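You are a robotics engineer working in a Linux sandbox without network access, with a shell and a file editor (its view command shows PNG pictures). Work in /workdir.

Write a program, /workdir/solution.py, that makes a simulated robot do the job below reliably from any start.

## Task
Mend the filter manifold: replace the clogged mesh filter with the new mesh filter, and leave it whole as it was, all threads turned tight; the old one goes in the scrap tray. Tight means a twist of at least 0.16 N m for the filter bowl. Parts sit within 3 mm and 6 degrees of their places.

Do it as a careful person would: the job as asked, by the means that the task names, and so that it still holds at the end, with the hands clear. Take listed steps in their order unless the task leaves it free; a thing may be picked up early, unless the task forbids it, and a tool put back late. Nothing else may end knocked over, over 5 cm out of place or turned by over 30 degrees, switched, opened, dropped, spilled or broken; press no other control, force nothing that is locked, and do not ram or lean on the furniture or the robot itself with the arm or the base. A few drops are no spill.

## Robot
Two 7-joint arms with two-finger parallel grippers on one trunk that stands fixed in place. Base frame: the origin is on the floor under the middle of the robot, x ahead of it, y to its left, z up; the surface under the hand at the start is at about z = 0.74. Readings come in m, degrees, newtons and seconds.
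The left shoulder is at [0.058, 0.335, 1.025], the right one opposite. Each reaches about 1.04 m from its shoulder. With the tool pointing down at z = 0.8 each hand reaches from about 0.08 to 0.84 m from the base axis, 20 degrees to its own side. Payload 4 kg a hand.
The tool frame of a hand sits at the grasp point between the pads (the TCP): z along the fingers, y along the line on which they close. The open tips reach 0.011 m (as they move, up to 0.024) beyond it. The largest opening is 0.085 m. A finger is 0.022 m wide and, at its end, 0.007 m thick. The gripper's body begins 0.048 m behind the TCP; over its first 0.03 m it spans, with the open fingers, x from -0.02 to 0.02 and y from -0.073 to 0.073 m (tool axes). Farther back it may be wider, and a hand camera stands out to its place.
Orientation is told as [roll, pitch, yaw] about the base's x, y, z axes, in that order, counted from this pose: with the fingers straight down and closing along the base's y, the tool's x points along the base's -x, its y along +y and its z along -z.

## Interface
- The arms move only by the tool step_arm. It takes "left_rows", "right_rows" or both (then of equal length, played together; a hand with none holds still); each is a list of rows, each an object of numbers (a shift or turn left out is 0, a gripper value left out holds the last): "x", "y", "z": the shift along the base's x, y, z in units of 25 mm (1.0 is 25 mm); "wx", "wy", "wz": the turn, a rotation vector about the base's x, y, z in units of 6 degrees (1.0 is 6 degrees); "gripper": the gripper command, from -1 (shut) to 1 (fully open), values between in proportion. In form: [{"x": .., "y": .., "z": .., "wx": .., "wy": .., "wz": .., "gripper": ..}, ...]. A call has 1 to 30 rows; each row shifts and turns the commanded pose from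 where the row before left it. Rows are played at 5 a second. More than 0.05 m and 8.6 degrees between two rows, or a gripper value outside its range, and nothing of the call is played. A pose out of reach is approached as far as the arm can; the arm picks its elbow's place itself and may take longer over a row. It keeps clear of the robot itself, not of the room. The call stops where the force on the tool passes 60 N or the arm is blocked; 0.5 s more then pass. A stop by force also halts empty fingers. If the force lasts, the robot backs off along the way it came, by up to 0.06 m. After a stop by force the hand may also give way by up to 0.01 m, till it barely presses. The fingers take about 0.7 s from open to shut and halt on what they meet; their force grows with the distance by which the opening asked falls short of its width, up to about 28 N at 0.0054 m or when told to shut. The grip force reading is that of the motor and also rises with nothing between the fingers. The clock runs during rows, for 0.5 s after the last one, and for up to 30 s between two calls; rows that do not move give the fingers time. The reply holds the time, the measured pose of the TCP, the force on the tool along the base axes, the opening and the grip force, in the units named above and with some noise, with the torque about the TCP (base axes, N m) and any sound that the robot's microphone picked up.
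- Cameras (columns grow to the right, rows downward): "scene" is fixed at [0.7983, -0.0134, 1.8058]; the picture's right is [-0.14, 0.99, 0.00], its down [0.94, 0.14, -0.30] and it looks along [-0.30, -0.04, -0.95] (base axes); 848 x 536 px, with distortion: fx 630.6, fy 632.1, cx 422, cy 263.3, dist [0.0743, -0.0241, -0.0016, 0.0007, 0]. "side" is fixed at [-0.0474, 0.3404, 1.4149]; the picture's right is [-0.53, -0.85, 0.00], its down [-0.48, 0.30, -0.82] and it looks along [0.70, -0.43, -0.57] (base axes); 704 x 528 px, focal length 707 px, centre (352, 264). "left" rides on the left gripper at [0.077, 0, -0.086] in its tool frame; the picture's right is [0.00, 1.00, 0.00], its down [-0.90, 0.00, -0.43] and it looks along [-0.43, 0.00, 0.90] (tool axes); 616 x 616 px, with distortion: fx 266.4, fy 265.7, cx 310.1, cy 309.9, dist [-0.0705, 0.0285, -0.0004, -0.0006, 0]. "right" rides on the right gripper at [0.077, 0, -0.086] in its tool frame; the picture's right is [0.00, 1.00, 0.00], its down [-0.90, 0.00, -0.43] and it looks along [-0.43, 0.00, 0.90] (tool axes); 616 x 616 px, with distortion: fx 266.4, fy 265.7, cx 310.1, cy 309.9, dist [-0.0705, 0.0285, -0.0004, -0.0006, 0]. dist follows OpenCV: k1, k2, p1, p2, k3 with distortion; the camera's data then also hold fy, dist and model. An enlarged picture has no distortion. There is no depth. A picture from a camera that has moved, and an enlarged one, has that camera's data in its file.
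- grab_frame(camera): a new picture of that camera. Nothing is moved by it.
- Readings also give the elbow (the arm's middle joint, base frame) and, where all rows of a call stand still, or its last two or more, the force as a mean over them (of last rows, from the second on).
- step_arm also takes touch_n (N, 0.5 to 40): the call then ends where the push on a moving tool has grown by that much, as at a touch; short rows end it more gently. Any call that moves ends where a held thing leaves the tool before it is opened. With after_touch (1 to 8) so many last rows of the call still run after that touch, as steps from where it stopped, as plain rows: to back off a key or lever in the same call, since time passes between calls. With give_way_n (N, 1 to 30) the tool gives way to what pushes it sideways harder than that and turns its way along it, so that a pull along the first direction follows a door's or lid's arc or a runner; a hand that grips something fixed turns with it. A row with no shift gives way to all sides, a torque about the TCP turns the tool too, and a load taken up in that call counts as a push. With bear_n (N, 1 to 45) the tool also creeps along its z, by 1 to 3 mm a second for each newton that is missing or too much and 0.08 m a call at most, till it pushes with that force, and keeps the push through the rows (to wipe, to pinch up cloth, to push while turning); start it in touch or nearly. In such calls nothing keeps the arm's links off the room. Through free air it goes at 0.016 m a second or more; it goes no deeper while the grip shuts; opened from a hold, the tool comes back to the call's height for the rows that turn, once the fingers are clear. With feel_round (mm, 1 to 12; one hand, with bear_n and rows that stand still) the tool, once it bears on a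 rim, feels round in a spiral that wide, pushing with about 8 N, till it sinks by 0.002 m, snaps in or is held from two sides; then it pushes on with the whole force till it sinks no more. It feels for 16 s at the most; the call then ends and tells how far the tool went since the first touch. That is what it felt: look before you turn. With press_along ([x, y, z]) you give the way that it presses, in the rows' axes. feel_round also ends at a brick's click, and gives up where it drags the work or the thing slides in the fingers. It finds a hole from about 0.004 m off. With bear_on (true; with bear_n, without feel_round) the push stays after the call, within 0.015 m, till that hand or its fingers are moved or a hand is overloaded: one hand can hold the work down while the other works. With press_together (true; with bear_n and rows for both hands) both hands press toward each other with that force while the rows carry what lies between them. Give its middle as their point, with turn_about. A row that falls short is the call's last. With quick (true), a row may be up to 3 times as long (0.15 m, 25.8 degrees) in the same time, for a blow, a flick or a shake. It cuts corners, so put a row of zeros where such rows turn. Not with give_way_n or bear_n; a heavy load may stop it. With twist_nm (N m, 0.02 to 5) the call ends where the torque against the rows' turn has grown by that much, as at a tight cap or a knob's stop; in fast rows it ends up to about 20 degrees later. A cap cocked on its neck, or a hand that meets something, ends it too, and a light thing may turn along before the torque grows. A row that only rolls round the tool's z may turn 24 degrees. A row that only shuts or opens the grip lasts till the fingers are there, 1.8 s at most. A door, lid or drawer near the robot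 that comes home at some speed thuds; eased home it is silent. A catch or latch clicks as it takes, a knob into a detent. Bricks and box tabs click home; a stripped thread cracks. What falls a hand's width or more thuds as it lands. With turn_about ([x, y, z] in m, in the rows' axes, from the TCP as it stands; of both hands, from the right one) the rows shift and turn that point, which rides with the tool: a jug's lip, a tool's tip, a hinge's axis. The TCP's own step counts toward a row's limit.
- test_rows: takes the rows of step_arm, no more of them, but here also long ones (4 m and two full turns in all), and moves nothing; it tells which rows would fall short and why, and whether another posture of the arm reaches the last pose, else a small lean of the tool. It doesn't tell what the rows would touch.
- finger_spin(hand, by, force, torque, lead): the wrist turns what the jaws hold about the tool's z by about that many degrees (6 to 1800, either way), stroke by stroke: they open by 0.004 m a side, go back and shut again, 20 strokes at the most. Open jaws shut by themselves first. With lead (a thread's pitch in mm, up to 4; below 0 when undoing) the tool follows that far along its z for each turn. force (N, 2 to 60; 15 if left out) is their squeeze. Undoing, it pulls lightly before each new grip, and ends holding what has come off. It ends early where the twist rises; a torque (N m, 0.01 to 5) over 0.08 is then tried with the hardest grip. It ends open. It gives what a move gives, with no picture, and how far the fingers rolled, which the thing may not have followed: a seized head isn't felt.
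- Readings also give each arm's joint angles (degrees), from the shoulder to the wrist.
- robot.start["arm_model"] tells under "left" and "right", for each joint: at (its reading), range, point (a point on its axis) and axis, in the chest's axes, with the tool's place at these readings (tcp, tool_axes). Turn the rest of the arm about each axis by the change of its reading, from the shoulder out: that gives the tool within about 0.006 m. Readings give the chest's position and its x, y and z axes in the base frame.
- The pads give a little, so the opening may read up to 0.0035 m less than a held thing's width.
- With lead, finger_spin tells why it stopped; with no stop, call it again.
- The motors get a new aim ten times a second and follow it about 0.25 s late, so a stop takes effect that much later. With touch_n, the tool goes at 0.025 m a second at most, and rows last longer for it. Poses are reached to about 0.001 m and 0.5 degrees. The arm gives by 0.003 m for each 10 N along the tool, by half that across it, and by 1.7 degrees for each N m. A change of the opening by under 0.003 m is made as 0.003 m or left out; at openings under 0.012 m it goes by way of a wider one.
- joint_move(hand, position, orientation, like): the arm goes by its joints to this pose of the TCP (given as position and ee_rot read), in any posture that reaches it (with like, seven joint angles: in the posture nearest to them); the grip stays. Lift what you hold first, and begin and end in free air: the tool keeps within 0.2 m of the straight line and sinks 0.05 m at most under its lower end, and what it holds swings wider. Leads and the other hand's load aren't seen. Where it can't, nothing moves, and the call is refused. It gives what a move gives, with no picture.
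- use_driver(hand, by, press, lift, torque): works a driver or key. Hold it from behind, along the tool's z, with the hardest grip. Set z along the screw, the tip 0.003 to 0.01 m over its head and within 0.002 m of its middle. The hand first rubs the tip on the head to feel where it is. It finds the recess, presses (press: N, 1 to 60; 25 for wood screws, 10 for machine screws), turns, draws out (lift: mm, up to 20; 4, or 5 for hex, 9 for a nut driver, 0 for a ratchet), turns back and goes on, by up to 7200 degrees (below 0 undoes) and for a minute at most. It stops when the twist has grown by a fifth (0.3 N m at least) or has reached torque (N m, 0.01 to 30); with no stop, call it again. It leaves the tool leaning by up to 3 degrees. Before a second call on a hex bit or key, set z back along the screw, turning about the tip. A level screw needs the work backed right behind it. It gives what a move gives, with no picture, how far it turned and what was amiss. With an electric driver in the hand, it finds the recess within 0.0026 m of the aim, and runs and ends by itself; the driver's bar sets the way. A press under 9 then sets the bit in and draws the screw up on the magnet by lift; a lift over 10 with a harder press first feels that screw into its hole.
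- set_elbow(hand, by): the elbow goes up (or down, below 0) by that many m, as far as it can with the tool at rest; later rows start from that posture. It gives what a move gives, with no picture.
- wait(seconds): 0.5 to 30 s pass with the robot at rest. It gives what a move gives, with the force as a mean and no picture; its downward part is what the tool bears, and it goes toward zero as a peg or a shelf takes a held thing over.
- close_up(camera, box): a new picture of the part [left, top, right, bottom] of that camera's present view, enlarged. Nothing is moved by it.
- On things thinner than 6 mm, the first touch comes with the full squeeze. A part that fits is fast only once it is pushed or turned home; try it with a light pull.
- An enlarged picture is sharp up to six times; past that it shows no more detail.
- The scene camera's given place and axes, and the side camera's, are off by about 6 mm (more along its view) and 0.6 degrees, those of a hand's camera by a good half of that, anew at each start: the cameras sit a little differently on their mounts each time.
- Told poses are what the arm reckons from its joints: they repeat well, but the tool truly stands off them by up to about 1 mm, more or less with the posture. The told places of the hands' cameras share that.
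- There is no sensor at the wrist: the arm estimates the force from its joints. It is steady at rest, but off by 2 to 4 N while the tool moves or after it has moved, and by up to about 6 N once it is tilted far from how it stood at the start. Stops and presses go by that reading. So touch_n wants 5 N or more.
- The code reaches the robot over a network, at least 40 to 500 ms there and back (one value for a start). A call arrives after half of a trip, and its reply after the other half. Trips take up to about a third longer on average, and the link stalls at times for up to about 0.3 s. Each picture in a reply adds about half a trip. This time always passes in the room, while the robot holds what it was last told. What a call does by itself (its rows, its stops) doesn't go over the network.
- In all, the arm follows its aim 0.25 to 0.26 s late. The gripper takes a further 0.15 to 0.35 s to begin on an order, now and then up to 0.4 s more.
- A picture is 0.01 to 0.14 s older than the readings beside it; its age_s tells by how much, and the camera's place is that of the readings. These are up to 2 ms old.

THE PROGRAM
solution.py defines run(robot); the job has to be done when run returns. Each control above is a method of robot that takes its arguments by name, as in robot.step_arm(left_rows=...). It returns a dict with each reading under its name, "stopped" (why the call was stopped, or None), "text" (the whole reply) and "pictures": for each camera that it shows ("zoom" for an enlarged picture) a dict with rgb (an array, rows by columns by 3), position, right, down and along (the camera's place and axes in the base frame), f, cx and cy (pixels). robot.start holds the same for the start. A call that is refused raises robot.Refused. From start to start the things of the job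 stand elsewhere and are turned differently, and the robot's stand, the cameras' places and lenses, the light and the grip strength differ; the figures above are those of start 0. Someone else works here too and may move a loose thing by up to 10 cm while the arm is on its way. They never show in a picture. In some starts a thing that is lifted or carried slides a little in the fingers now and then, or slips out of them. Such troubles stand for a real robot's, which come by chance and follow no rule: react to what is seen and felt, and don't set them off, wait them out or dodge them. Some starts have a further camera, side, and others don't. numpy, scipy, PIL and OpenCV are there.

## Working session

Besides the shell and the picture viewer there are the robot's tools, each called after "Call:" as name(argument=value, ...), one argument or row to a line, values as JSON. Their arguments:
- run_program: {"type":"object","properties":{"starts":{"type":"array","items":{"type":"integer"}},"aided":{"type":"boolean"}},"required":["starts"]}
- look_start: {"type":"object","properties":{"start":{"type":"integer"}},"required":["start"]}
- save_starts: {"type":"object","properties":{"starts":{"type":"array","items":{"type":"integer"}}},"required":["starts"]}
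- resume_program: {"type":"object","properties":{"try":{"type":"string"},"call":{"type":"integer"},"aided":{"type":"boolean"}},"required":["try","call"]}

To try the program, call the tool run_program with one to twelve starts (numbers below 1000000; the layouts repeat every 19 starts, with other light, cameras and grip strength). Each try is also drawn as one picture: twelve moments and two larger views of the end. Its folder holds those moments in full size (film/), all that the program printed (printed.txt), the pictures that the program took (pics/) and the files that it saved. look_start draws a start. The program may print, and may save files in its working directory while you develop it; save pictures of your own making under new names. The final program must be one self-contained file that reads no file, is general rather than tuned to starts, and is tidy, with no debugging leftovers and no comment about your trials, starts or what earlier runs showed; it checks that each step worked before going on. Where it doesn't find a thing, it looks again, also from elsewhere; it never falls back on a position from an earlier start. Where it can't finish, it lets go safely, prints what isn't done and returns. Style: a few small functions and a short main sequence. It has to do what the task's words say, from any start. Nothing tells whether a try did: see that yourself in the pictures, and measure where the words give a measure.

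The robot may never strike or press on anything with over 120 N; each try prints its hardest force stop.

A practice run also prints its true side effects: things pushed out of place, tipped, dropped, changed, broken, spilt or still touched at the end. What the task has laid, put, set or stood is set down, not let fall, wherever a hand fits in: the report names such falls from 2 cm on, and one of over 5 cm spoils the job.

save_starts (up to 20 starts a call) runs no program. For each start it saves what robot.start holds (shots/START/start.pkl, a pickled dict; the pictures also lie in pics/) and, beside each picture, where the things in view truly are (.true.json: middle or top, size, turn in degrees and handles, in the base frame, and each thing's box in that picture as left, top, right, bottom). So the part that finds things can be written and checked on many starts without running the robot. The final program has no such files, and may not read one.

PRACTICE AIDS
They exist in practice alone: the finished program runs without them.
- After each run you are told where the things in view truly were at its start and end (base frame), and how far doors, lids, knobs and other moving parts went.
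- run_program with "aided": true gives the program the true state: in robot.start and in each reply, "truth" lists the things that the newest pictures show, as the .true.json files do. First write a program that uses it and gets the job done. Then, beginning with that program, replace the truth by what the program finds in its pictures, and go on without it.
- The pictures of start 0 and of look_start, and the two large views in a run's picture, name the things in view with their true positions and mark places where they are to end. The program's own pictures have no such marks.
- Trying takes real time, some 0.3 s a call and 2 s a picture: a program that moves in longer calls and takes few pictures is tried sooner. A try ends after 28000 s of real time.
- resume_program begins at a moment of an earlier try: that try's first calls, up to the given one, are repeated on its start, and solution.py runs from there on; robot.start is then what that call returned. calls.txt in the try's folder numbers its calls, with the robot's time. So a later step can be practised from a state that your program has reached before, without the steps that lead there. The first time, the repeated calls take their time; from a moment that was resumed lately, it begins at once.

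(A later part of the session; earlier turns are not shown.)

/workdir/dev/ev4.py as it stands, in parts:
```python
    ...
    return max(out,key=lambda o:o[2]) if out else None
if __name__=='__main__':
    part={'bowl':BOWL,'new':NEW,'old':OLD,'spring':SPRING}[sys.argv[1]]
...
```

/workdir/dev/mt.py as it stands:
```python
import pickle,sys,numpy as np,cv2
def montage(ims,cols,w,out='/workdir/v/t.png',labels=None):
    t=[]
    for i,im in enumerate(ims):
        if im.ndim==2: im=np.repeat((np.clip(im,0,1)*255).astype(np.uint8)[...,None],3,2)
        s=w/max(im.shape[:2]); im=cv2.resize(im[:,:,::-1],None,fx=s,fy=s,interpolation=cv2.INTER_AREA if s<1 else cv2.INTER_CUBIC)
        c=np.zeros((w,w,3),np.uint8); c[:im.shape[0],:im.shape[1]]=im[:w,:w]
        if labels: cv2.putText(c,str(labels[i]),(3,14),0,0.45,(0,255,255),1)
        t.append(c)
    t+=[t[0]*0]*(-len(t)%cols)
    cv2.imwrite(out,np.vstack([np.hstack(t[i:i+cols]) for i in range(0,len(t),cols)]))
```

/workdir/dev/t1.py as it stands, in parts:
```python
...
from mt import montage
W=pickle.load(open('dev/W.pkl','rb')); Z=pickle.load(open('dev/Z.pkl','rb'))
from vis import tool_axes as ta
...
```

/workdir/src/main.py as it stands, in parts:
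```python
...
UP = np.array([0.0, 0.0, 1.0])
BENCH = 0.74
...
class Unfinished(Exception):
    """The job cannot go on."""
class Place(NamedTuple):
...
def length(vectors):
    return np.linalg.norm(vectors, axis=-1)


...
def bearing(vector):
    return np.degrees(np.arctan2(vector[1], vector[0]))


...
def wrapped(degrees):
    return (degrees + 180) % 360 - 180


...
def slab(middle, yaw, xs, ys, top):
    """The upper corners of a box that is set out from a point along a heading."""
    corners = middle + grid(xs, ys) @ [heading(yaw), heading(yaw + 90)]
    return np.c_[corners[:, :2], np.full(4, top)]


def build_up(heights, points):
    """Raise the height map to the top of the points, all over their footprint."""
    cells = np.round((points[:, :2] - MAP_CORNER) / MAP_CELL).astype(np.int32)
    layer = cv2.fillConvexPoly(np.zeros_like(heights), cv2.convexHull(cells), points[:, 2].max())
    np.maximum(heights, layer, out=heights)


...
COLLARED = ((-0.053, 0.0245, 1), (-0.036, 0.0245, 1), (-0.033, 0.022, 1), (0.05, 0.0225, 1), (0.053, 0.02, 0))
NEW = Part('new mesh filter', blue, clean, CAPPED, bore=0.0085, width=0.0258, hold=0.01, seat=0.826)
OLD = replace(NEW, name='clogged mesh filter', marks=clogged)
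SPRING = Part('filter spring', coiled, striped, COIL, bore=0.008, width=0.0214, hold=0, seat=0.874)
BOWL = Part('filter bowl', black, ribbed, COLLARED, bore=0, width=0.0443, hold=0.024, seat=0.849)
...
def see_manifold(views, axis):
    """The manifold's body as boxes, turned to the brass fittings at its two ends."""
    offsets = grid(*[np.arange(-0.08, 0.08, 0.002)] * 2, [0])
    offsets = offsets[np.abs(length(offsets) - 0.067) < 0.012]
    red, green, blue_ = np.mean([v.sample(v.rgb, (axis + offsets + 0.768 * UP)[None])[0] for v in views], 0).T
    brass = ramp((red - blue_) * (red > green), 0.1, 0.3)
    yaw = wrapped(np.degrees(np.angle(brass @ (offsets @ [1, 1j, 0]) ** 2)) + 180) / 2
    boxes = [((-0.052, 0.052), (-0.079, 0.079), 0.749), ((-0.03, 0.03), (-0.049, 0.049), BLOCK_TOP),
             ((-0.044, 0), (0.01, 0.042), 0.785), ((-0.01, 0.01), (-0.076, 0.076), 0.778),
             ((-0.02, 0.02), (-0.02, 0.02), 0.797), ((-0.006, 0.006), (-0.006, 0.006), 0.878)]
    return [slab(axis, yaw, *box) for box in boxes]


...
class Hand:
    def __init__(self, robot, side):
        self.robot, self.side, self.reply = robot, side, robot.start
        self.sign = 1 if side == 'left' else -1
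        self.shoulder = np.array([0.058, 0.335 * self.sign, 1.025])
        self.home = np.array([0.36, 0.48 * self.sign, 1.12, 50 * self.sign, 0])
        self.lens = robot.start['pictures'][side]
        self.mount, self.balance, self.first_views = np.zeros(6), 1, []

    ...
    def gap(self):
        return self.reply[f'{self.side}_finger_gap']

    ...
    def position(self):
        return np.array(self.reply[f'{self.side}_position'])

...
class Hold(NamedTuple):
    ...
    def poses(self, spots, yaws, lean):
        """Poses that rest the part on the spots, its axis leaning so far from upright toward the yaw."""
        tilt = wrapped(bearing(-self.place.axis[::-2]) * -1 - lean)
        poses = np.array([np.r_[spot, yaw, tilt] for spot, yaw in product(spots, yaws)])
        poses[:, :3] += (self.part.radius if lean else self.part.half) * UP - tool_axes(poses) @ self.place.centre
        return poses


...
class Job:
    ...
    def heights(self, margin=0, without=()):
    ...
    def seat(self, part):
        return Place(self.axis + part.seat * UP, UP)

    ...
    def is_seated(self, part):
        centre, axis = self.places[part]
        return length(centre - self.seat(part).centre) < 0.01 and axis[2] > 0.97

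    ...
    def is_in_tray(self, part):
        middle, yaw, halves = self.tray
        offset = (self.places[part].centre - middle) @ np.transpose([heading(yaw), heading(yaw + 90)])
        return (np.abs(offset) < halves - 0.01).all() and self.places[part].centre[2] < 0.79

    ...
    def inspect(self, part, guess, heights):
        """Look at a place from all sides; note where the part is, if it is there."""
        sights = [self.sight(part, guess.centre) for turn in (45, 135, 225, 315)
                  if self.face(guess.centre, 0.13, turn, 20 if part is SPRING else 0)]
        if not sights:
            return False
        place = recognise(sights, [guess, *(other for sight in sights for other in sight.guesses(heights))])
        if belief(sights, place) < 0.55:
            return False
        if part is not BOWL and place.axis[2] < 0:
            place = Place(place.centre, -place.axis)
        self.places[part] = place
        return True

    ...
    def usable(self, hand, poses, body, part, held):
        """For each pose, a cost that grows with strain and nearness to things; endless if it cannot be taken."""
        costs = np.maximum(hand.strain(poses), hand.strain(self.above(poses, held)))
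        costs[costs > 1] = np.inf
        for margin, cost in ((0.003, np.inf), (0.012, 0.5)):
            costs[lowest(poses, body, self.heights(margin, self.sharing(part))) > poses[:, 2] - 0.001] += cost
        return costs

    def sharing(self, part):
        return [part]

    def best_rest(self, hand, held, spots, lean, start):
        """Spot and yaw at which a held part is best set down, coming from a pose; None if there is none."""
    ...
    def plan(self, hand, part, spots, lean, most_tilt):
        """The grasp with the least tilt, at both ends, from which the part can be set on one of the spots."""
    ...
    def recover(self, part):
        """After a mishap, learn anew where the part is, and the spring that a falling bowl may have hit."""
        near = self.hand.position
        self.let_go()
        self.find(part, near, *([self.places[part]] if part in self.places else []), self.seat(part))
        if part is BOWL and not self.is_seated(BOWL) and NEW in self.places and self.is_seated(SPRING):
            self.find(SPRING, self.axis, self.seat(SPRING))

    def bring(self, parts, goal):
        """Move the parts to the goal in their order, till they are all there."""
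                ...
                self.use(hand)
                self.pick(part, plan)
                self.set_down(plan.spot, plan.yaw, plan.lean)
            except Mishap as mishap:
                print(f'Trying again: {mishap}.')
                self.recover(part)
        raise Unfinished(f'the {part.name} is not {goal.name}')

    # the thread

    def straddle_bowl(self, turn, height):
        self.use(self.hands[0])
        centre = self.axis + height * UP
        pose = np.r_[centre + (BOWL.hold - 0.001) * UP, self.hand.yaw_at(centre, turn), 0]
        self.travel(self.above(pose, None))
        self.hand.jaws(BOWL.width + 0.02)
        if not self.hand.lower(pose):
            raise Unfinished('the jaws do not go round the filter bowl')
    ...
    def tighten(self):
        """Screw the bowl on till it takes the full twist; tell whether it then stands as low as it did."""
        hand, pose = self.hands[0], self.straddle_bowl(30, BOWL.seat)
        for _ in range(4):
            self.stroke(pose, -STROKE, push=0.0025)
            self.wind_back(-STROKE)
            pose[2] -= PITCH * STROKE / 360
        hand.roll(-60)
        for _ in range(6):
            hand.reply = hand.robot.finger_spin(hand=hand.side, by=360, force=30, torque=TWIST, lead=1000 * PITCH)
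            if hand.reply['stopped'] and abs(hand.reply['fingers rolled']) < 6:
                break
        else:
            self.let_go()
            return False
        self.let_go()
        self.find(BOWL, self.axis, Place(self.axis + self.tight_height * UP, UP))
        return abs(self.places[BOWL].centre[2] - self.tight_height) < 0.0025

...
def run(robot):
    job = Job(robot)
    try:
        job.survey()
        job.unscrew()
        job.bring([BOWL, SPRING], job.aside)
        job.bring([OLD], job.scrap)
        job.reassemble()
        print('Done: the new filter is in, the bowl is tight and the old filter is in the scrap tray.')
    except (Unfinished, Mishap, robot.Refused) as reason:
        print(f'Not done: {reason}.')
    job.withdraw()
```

View /workdir/v/t.png

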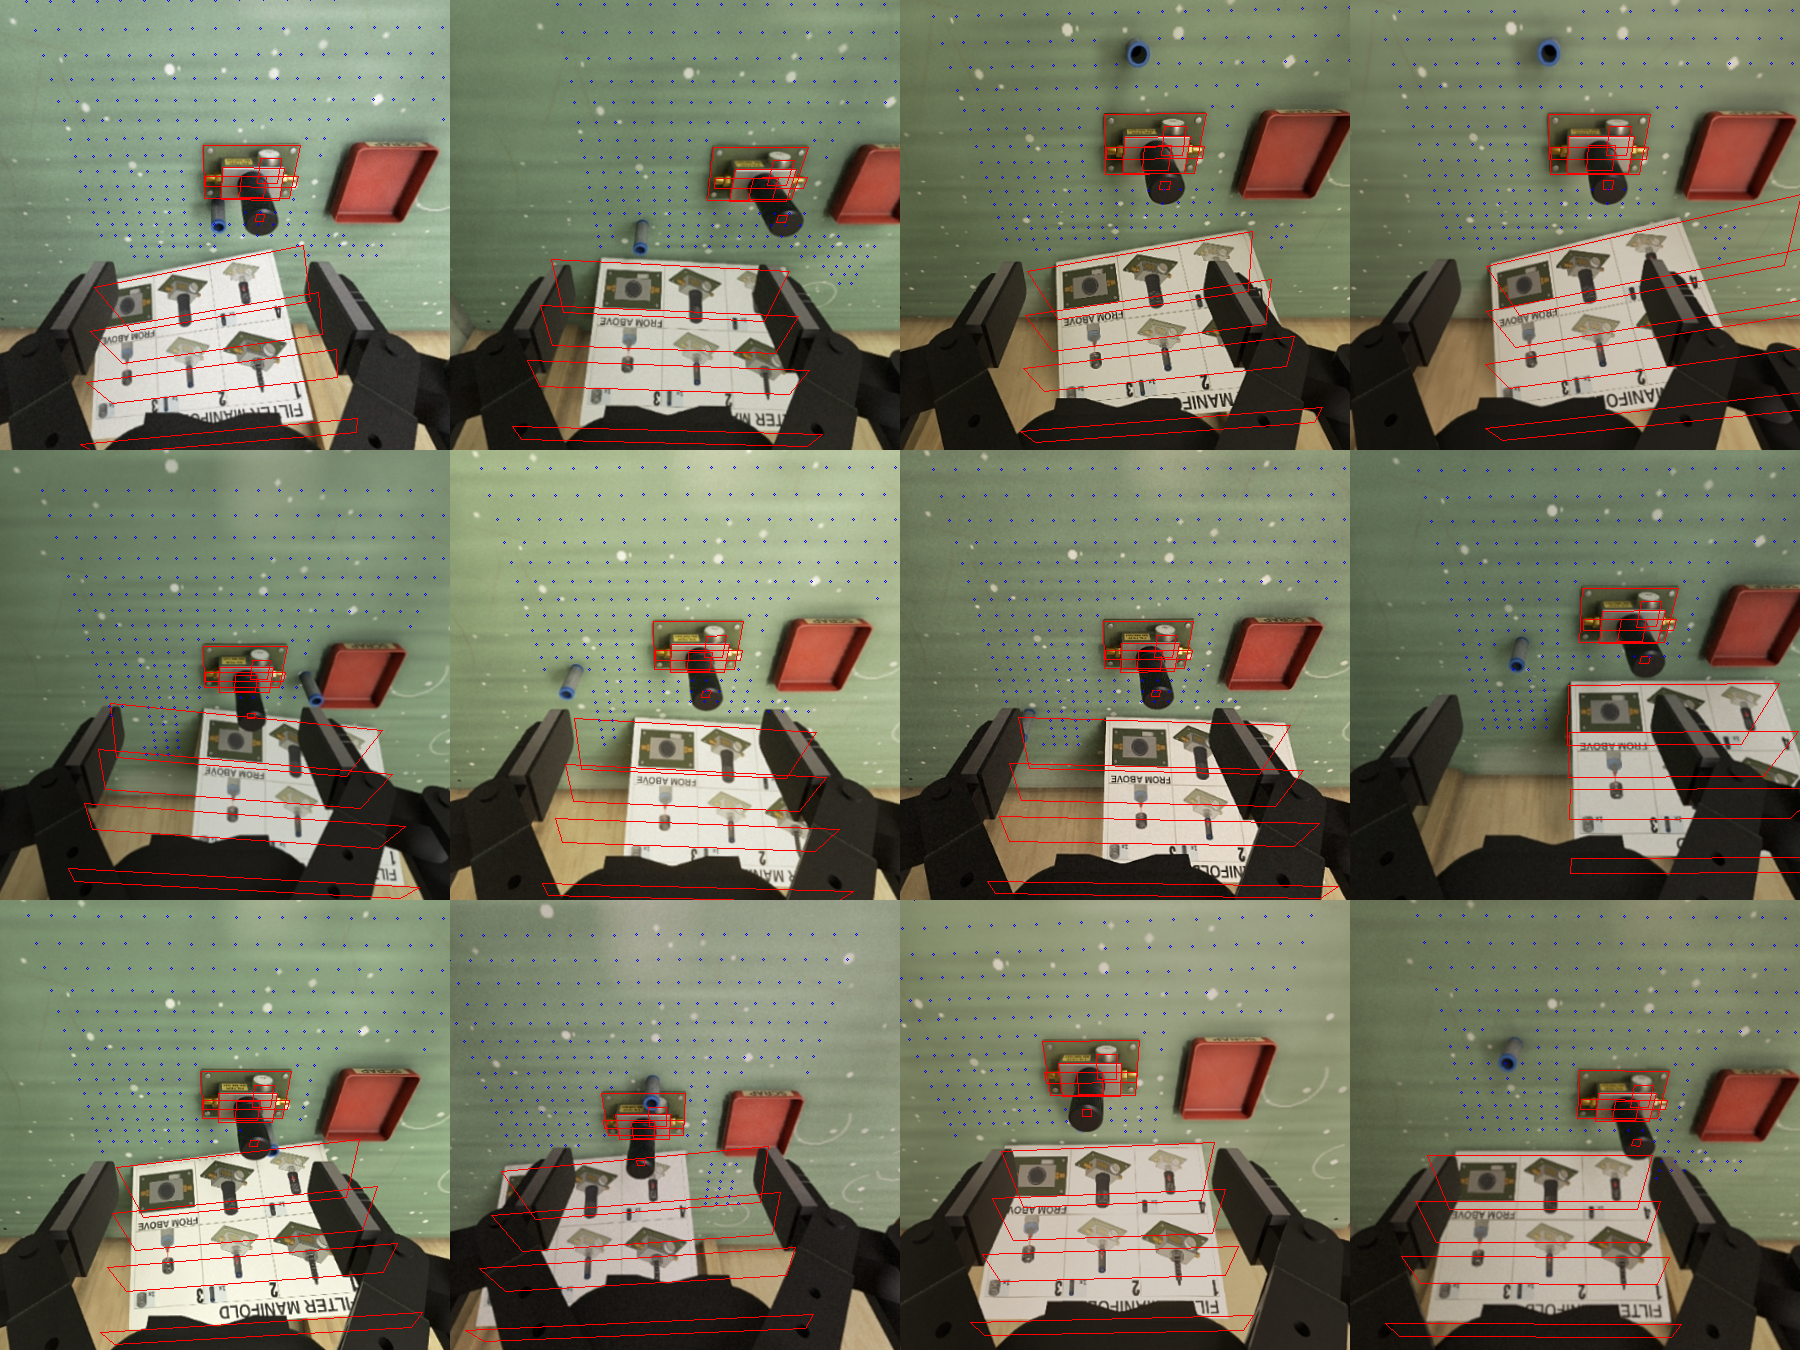

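```bash
cd /workdir && python - <<'E'
s=open('src/main.py').read()
def rep(a,b):
    global s
    assert s.count(a)==1,(s.count(a),a); s=s.replace(a,b)
rep("wrapped(bearing(-self.place.axis[::-2]) * -1 - lean)","wrapped(bearing(-self.place.axis[::-2]) - lean)")
rep("((-0.006, 0.006), (-0.006, 0.006), 0.878)","((-0.003, 0.003), (-0.003, 0.003), 0.878)")
rep("self.heights(margin, self.sharing(part))","self.heights(margin, [part])")
rep("""    def sharing(self, part):
        return [part]

""","")
rep("""        if part is not BOWL and place.axis[2] < 0:
            place = Place(place.centre, -place.axis)
        self.places[part] = place
""","""        axis = place.axis if part is BOWL or place.axis[2] > 0 else -place.axis
        self.places[part] = Place(place.centre, np.round(axis) if abs(axis[2]) > 0.99 else axis)
""")
rep("""        if part is BOWL and not self.is_seated(BOWL) and NEW in self.places and self.is_seated(SPRING):
""","""        if self.is_seated(part):
            self.places[part] = self.seat(part)
        elif part is BOWL and self.is_seated(SPRING):
""")
rep("""    # the thread
""","""    def discard(self):
        for _ in range(4):
            self.find_tray()
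            if self.is_in_tray(OLD):
                return
            self.bring([OLD], self.scrap)
        raise Unfinished('the clogged mesh filter is not in the scrap tray')

    # the thread
""")
rep("job.bring([OLD], job.scrap)\n        job.re","job.discard()\n        job.re")
open('src/main.py','w').write(s)
E
echo "pickle.dump(M,open('dev/M.pkl','wb'))" >> dev/t1.py && python dev/t1.py >/dev/null
cat > dev/mock.py <<'E'
import sys,time,pickle; sys.path.insert(0,'src')
import main
from main import *
M=pickle.load(open('dev/M.pkl','rb'))
class Robot:
    class Refused(Exception): pass
    def __init__(s):
        s.p={'right':np.array([.36,-.48,1.12]),'left':np.array([.36,.48,1.12])}
        s.R={'right':Rotation.from_euler('z',-50,degrees=True),'left':Rotation.from_euler('z',50,degrees=True)}
        s.g={'right':.085,'left':.085}; s.t=0; s.width=0; s.start=s.reply(); s.start['pictures']={'left':None,'right':None}; s.trace=[]
    def reply(s):
        r={'stopped':None,'clock':s.t,'fingers rolled':0}
        for h in s.p: r.update({h+'_position':s.p[h].tolist(),h+'_ee_rot':s.R[h].as_euler('xyz',degrees=True).tolist(),h+'_finger_gap':s.g[h]})
        return r
    def step_arm(s,touch_n=None,**k):
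        (h,rows),=k.items(); h=h[:-5]
        for r in rows:
            d=np.array([r.get(a,0) for a in 'xyz'])*.025; w=np.array([r.get('w'+a,0) for a in 'xyz'])*6
            assert length(d)<=.05 and (length(w)<=8.6 or length(w[:2])<1e-6),(d,w)
            s.p[h]=s.p[h]+d; s.R[h]=Rotation.from_rotvec(w,degrees=True)*s.R[h]; s.t+=.2
            if 'gripper' in r: s.g[h]=max((r['gripper']+1)/2*.085,s.width)
        s.t+=.7
        return s.reply()
import warnings; warnings.filterwarnings('ignore')
class J(Job):
    verbose=False
    def __init__(s,m):
        s.robot=Robot(); super().__init__(s.robot); s.fixtures=m['H'].astype(np.float32); s.fixtures[s.fixtures<.7405]=BENCH
        build_up(s.fixtures,slab(np.zeros(3), 0, (-0.1, 0.17), (-0.6, 0.6), 0.9))
        s.axis,s.tray,s.bare=m['axis'],m['tray'],m['bare']; s.hops=[]
        for h in s.hands: h.first_views=[1]; h.reply=s.robot.start
    def glance(s,p): pass
    def check_grip(s): pass
    def find_tray(s): pass
    def pick(s,part,plan):
        s.robot.width=part.width; super().pick(part,plan)
        s.hops.append('%s%s t%.0f y%.0f>%.0f o%.0f'%(s.hand.side[0],part.name.split()[-1][:3],plan.grasp[4],wrapped(plan.grasp[3]),s.held.poses([plan.spot],[0],plan.lean)[0,4],(plan.opening-part.width)*500)+('L' if plan.lean else ''))
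    def recover(s,part): raise
if __name__=='__main__':
    W=pickle.load(open('dev/W.pkl','rb'))
    for k,m in M.items():
        j=J(m); n=[t for t in W[k][2] if t['name']=='new mesh filter']
        if not n: continue
        j.places={p:j.seat(p) for p in (BOWL,SPRING,OLD)}; j.places[NEW]=Place(np.array(n[0]['centre']),UP); t=time.time()
        try:
            j.bring([BOWL,SPRING],j.aside); j.discard(); j.bring([NEW,SPRING,BOWL],j.manifold)
        except (Mishap,Unfinished) as e: j.hops.append('FAIL '+str(e))
        print(k,np.round(j.axis[:2],2),'sim %.0f cpu %.0f'%(j.robot.t,time.time()-t),' | '.join(j.hops),flush=True)
E
timeout 550 python dev/mock.py
```

```text
007_start0 [ 0.57 -0.04] sim 122 cpu 11 rbow t0 y-45>0 o12 | rspr t0 y-45>0 o12 | rfil t10 y-45>10 o12 | rfil t0 y0>0 o12 | rspr t0 y-15>0 o12 | rbow t0 y-15>0 o12
007_start12 [0.57 0.06] sim 132 cpu 11 rbow t0 y-45>0 o12 | rspr t0 y-45>0 o12 | rfil t20 y-45>20 o12 | rfil t0 y45>0 o12 | rspr t0 y90>0 o12 | rbow t0 y105>0 o12
007_start15 [ 0.52 -0.04] sim 123 cpu 11 rbow t0 y-45>0 o12 | rspr t0 y-45>0 o12 | rfil t0 y-60>0 o12 | rfil t0 y-75>0 o12 | rspr t0 y-75>0 o12 | rbow t0 y-75>0 o12
007_start2 [ 0.52 -0.04] sim 122 cpu 10 rbow t0 y-45>0 o12 | rspr t0 y-45>0 o12 | rfil t0 y-45>0 o12 | rfil t0 y-45>0 o12 | rspr t0 y-45>0 o12 | rbow t0 y-45>0 o12
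007_start3 [ 0.68 -0.04] sim 131 cpu 11 rbow t10 y-45>10 o12 | rspr t0 y-45>0 o12 | rfil t20 y-60>20 o12 | rfil t20 y60>20 o12 | rspr t0 y75>0 o12 | rbow t10 y90>10 o12
007_start5 [ 0.62 -0.04] sim 131 cpu 10 rbow t0 y-45>0 o12 | rspr t0 y-45>0 o12 | rfil t10 y-90>10 o12 | rfil t0 y45>0 o12 | rspr t0 y75>0 o12 | rbow t0 y105>0 o12
007_start6 [ 0.62 -0.04] sim 128 cpu 8 rbow t0 y-45>0 o12 | rspr t0 y-45>0 o12 | rfil t10 y-90>10 o12 | rfil t-20 y-180>-20 o12 | rspr t0 y-180>0 o12 | rbow t0 y-180>0 o12
007_start8 [0.57 0.02] sim 124 cpu 7 rbow t0 y-45>0 o12 | rspr t0 y-45>0 o12 | rfil t10 y-75>10 o12 | rfil t0 y-30>0 o12 | rspr t0 y-15>0 o12 | rbow t0 y-30>0 o12
008_start1 [ 0.62 -0.04] sim 122 cpu 11 rbow t0 y-45>0 o12 | rspr t0 y-45>0 o12 | rfil t10 y-90>10 o12 | rfil t10 y0>10 o12 | rspr t0 y-15>0 o12 | rbow t0 y-45>0 o12
008_start10 [ 0.68 -0.14] sim 122 cpu 9 rbow t0 y-45>0 o12 | rspr t0 y-60>0 o12 | rfil t10 y-60>10 o12 | rfil t0 y-30>0 o12 | rspr t0 y-30>0 o12 | rbow t0 y-60>0 o12
008_start11 [ 0.57 -0.14] sim 120 cpu 11 rbow t0 y-45>0 o12 | rspr t0 y-45>0 o12 | rfil t0 y-45>0 o12 | rfil t0 y-45>0 o12 | rspr t0 y-45>0 o12 | rbow t0 y-45>0 o12
008_start13 [0.62 0.02] sim 123 cpu 12 rbow t0 y-45>0 o12 | rspr t0 y-45>0 o12 | rfil t20 y-45>20 o12 | rfil t0 y-60>0 o12 | rspr t0 y-60>0 o12 | rbow t0 y-60>0 o12
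008_start14 [ 0.52 -0.04] sim 122 cpu 8 rbow t0 y-45>0 o12 | rspr t0 y-45>0 o12 | rfil t0 y-45>0 o12 | rfil t0 y-45>0 o12 | rspr t0 y-45>0 o12 | rbow t0 y-45>0 o12
008_start16 [ 0.52 -0.04] sim 120 cpu 12 rbow t0 y-45>0 o12 | rspr t0 y-45>0 o12 | rfil t0 y-45>0 o12 | rfil t0 y-45>0 o12 | rspr t0 y-45>0 o12 | rbow t0 y-45>0 o12
008_start17 [ 0.57 -0.04] sim 122 cpu 15 rbow t0 y-45>0 o12 | rspr t0 y-45>0 o12 | rfil t10 y-45>10 o12 | rfil t0 y-45>0 o12 | rspr t0 y-45>0 o12 | rbow t0 y-45>0 o12
008_start18 [ 0.57 -0.04] sim 130 cpu 15 rbow t0 y-45>0 o12 | rspr t0 y-45>0 o12 | rfil t10 y-75>10 o12 | rfil t0 y90>0 o12 | rspr t0 y90>0 o12 | rbow t0 y90>0 o12
008_start19 [ 0.57 -0.04] sim 122 cpu 15 rbow t0 y-45>0 o12 | rspr t0 y-45>0 o12 | rfil t10 y-45>10 o12 | rfil t0 y0>0 o12 | rspr t0 y-15>0 o12 | rbow t0 y-15>0 o12
008_start4 [ 0.52 -0.08] sim 121 cpu 14 rbow t0 y-45>0 o12 | rspr t0 y-45>0 o12 | rfil t0 y-45>0 o12 | rfil t0 y-15>0 o12 | rspr t0 y-30>0 o12 | rbow t0 y-30>0 o12
008_start7 [ 0.57 -0.14] sim 121 cpu 14 rbow t0 y-45>0 o12 | rspr t0 y-45>0 o12 | rfil t0 y-45>0 o12 | rfil t0 y-45>0 o12 | rspr t0 y-45>0 o12 | rbow t0 y-45>0 o12
008_start9 [0.52 0.02] sim 130 cpu 19 rbow t0 y-45>0 o12 | rspr t0 y-45>0 o12 | rfil t10 y-15>10 o12 | rfil t0 y60>0 o12 | rspr t0 y75>0 o12 | rbow t0 y90>0 o12
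```

```bash
cd /workdir && cat src/main.py dev/hooks.py > solution.py && python -c "import ast;ast.parse(open('solution.py').read())"
```

```text
(no output)
```

Call:
run_program(
  starts=[0,3,6,11],
  aided=true,
)

```text
start 0: the program ran to its end; ended at 715 s after 385 calls; force stops 0; side effects: none; picture: runs/010_start0/film.png
truly, at the start (base frame, m): new mesh filter middle [0.644, -0.089, 0.778], turned 151.0 degrees; filter bowl middle [0.575, -0.035, 0.841], turned -90.0 degrees; scrap tray top [0.595, 0.195, 0.743], turned -90.0 degrees; scrap tray middle [0.595, 0.195, 0.755], turned -90.0 degrees
truly, at the end (base frame, m): new mesh filter middle [0.575, -0.036, 0.826], turned 134.0 degrees; filter bowl middle [0.575, -0.035, 0.841], turned -29.0 degrees; clogged mesh filter middle [0.592, 0.171, 0.782], turned -90.0 degrees; scrap tray top [0.595, 0.195, 0.743], turned -90.0 degrees; scrap tray middle [0.595, 0.195, 0.755], turned -90.0 degrees; leaflet middle [0.911, -0.145, 0.873], turned -74.0 degrees
Trying again: the filter bowl met something on its way down.
Trying again: the filter bowl met something on its way down.
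Done: the new filter is in, the bowl is tight and the old filter is in the scrap tray.

start 3: the program ran to its end; ended at 521 s after 265 calls; force stops 0; side effects: none; picture: runs/010_start3/film.png
truly, at the start (base frame, m): new mesh filter middle [0.703, 0.096, 0.778], turned 17.0 degrees; filter bowl middle [0.675, -0.035, 0.841], turned -90.0 degrees; scrap tray top [0.695, 0.195, 0.743], turned -90.0 degrees
truly, at the end (base frame, m): new mesh filter middle [0.674, -0.035, 0.826], turned 2.0 degrees; filter bowl middle [0.675, -0.035, 0.841], turned -53.0 degrees; clogged mesh filter middle [0.668, 0.195, 0.782], turned -75.0 degrees; scrap tray top [0.695, 0.195, 0.743], turned -90.0 degrees; leaflet middle [0.923, 0.077, 0.873], turned -99.0 degrees; scrap tray middle [0.695, 0.195, 0.755], turned -90.0 degrees
Done: the new filter is in, the bowl is tight and the old filter is in the scrap tray.

start 6: the program ran to its end; ended at 528 s after 267 calls; force stops 0; side effects: none; picture: runs/010_start6/film.png
truly, at the start (base frame, m): new mesh filter middle [0.812, -0.29, 0.778], turned 50.0 degrees; filter bowl middle [0.625, -0.035, 0.841], turned -90.0 degrees; scrap tray top [0.645, 0.195, 0.743], turned -90.0 degrees; scrap tray middle [0.645, 0.195, 0.755], turned -90.0 degrees
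truly, at the end (base frame, m): new mesh filter middle [0.625, -0.034, 0.826], turned 48.0 degrees; filter bowl middle [0.625, -0.035, 0.841], turned -69.0 degrees; clogged mesh filter middle [0.616, 0.17, 0.782], turned -60.0 degrees; scrap tray top [0.645, 0.195, 0.743], turned -90.0 degrees; scrap tray middle [0.645, 0.195, 0.755], turned -90.0 degrees; leaflet middle [0.929, 0.092, 0.873], turned -93.0 degrees
Done: the new filter is in, the bowl is tight and the old filter is in the scrap tray.

start 11: the program ran to its end; ended at 488 s after 260 calls; force stops 0; side effects: none; picture: runs/010_start11/film.png
truly, at the start (base frame, m): new mesh filter middle [0.648, -0.151, 0.778], turned -133.0 degrees; filter bowl middle [0.575, -0.135, 0.841], turned -90.0 degrees; scrap tray top [0.595, 0.095, 0.743], turned -90.0 degrees
truly, at the end (base frame, m): new mesh filter middle [0.575, -0.136, 0.826], turned -135.0 degrees; filter bowl middle [0.575, -0.135, 0.841], turned -32.0 degrees; clogged mesh filter middle [0.593, 0.096, 0.782], turned -90.0 degrees; scrap tray top [0.595, 0.095, 0.743], turned -90.0 degrees; leaflet middle [0.851, -0.119, 0.873], turned -90.0 degrees; scrap tray middle [0.595, 0.095, 0.755], turned -90.0 degrees
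Done: the new filter is in, the bowl is tight and the old filter is in the scrap tray.
```

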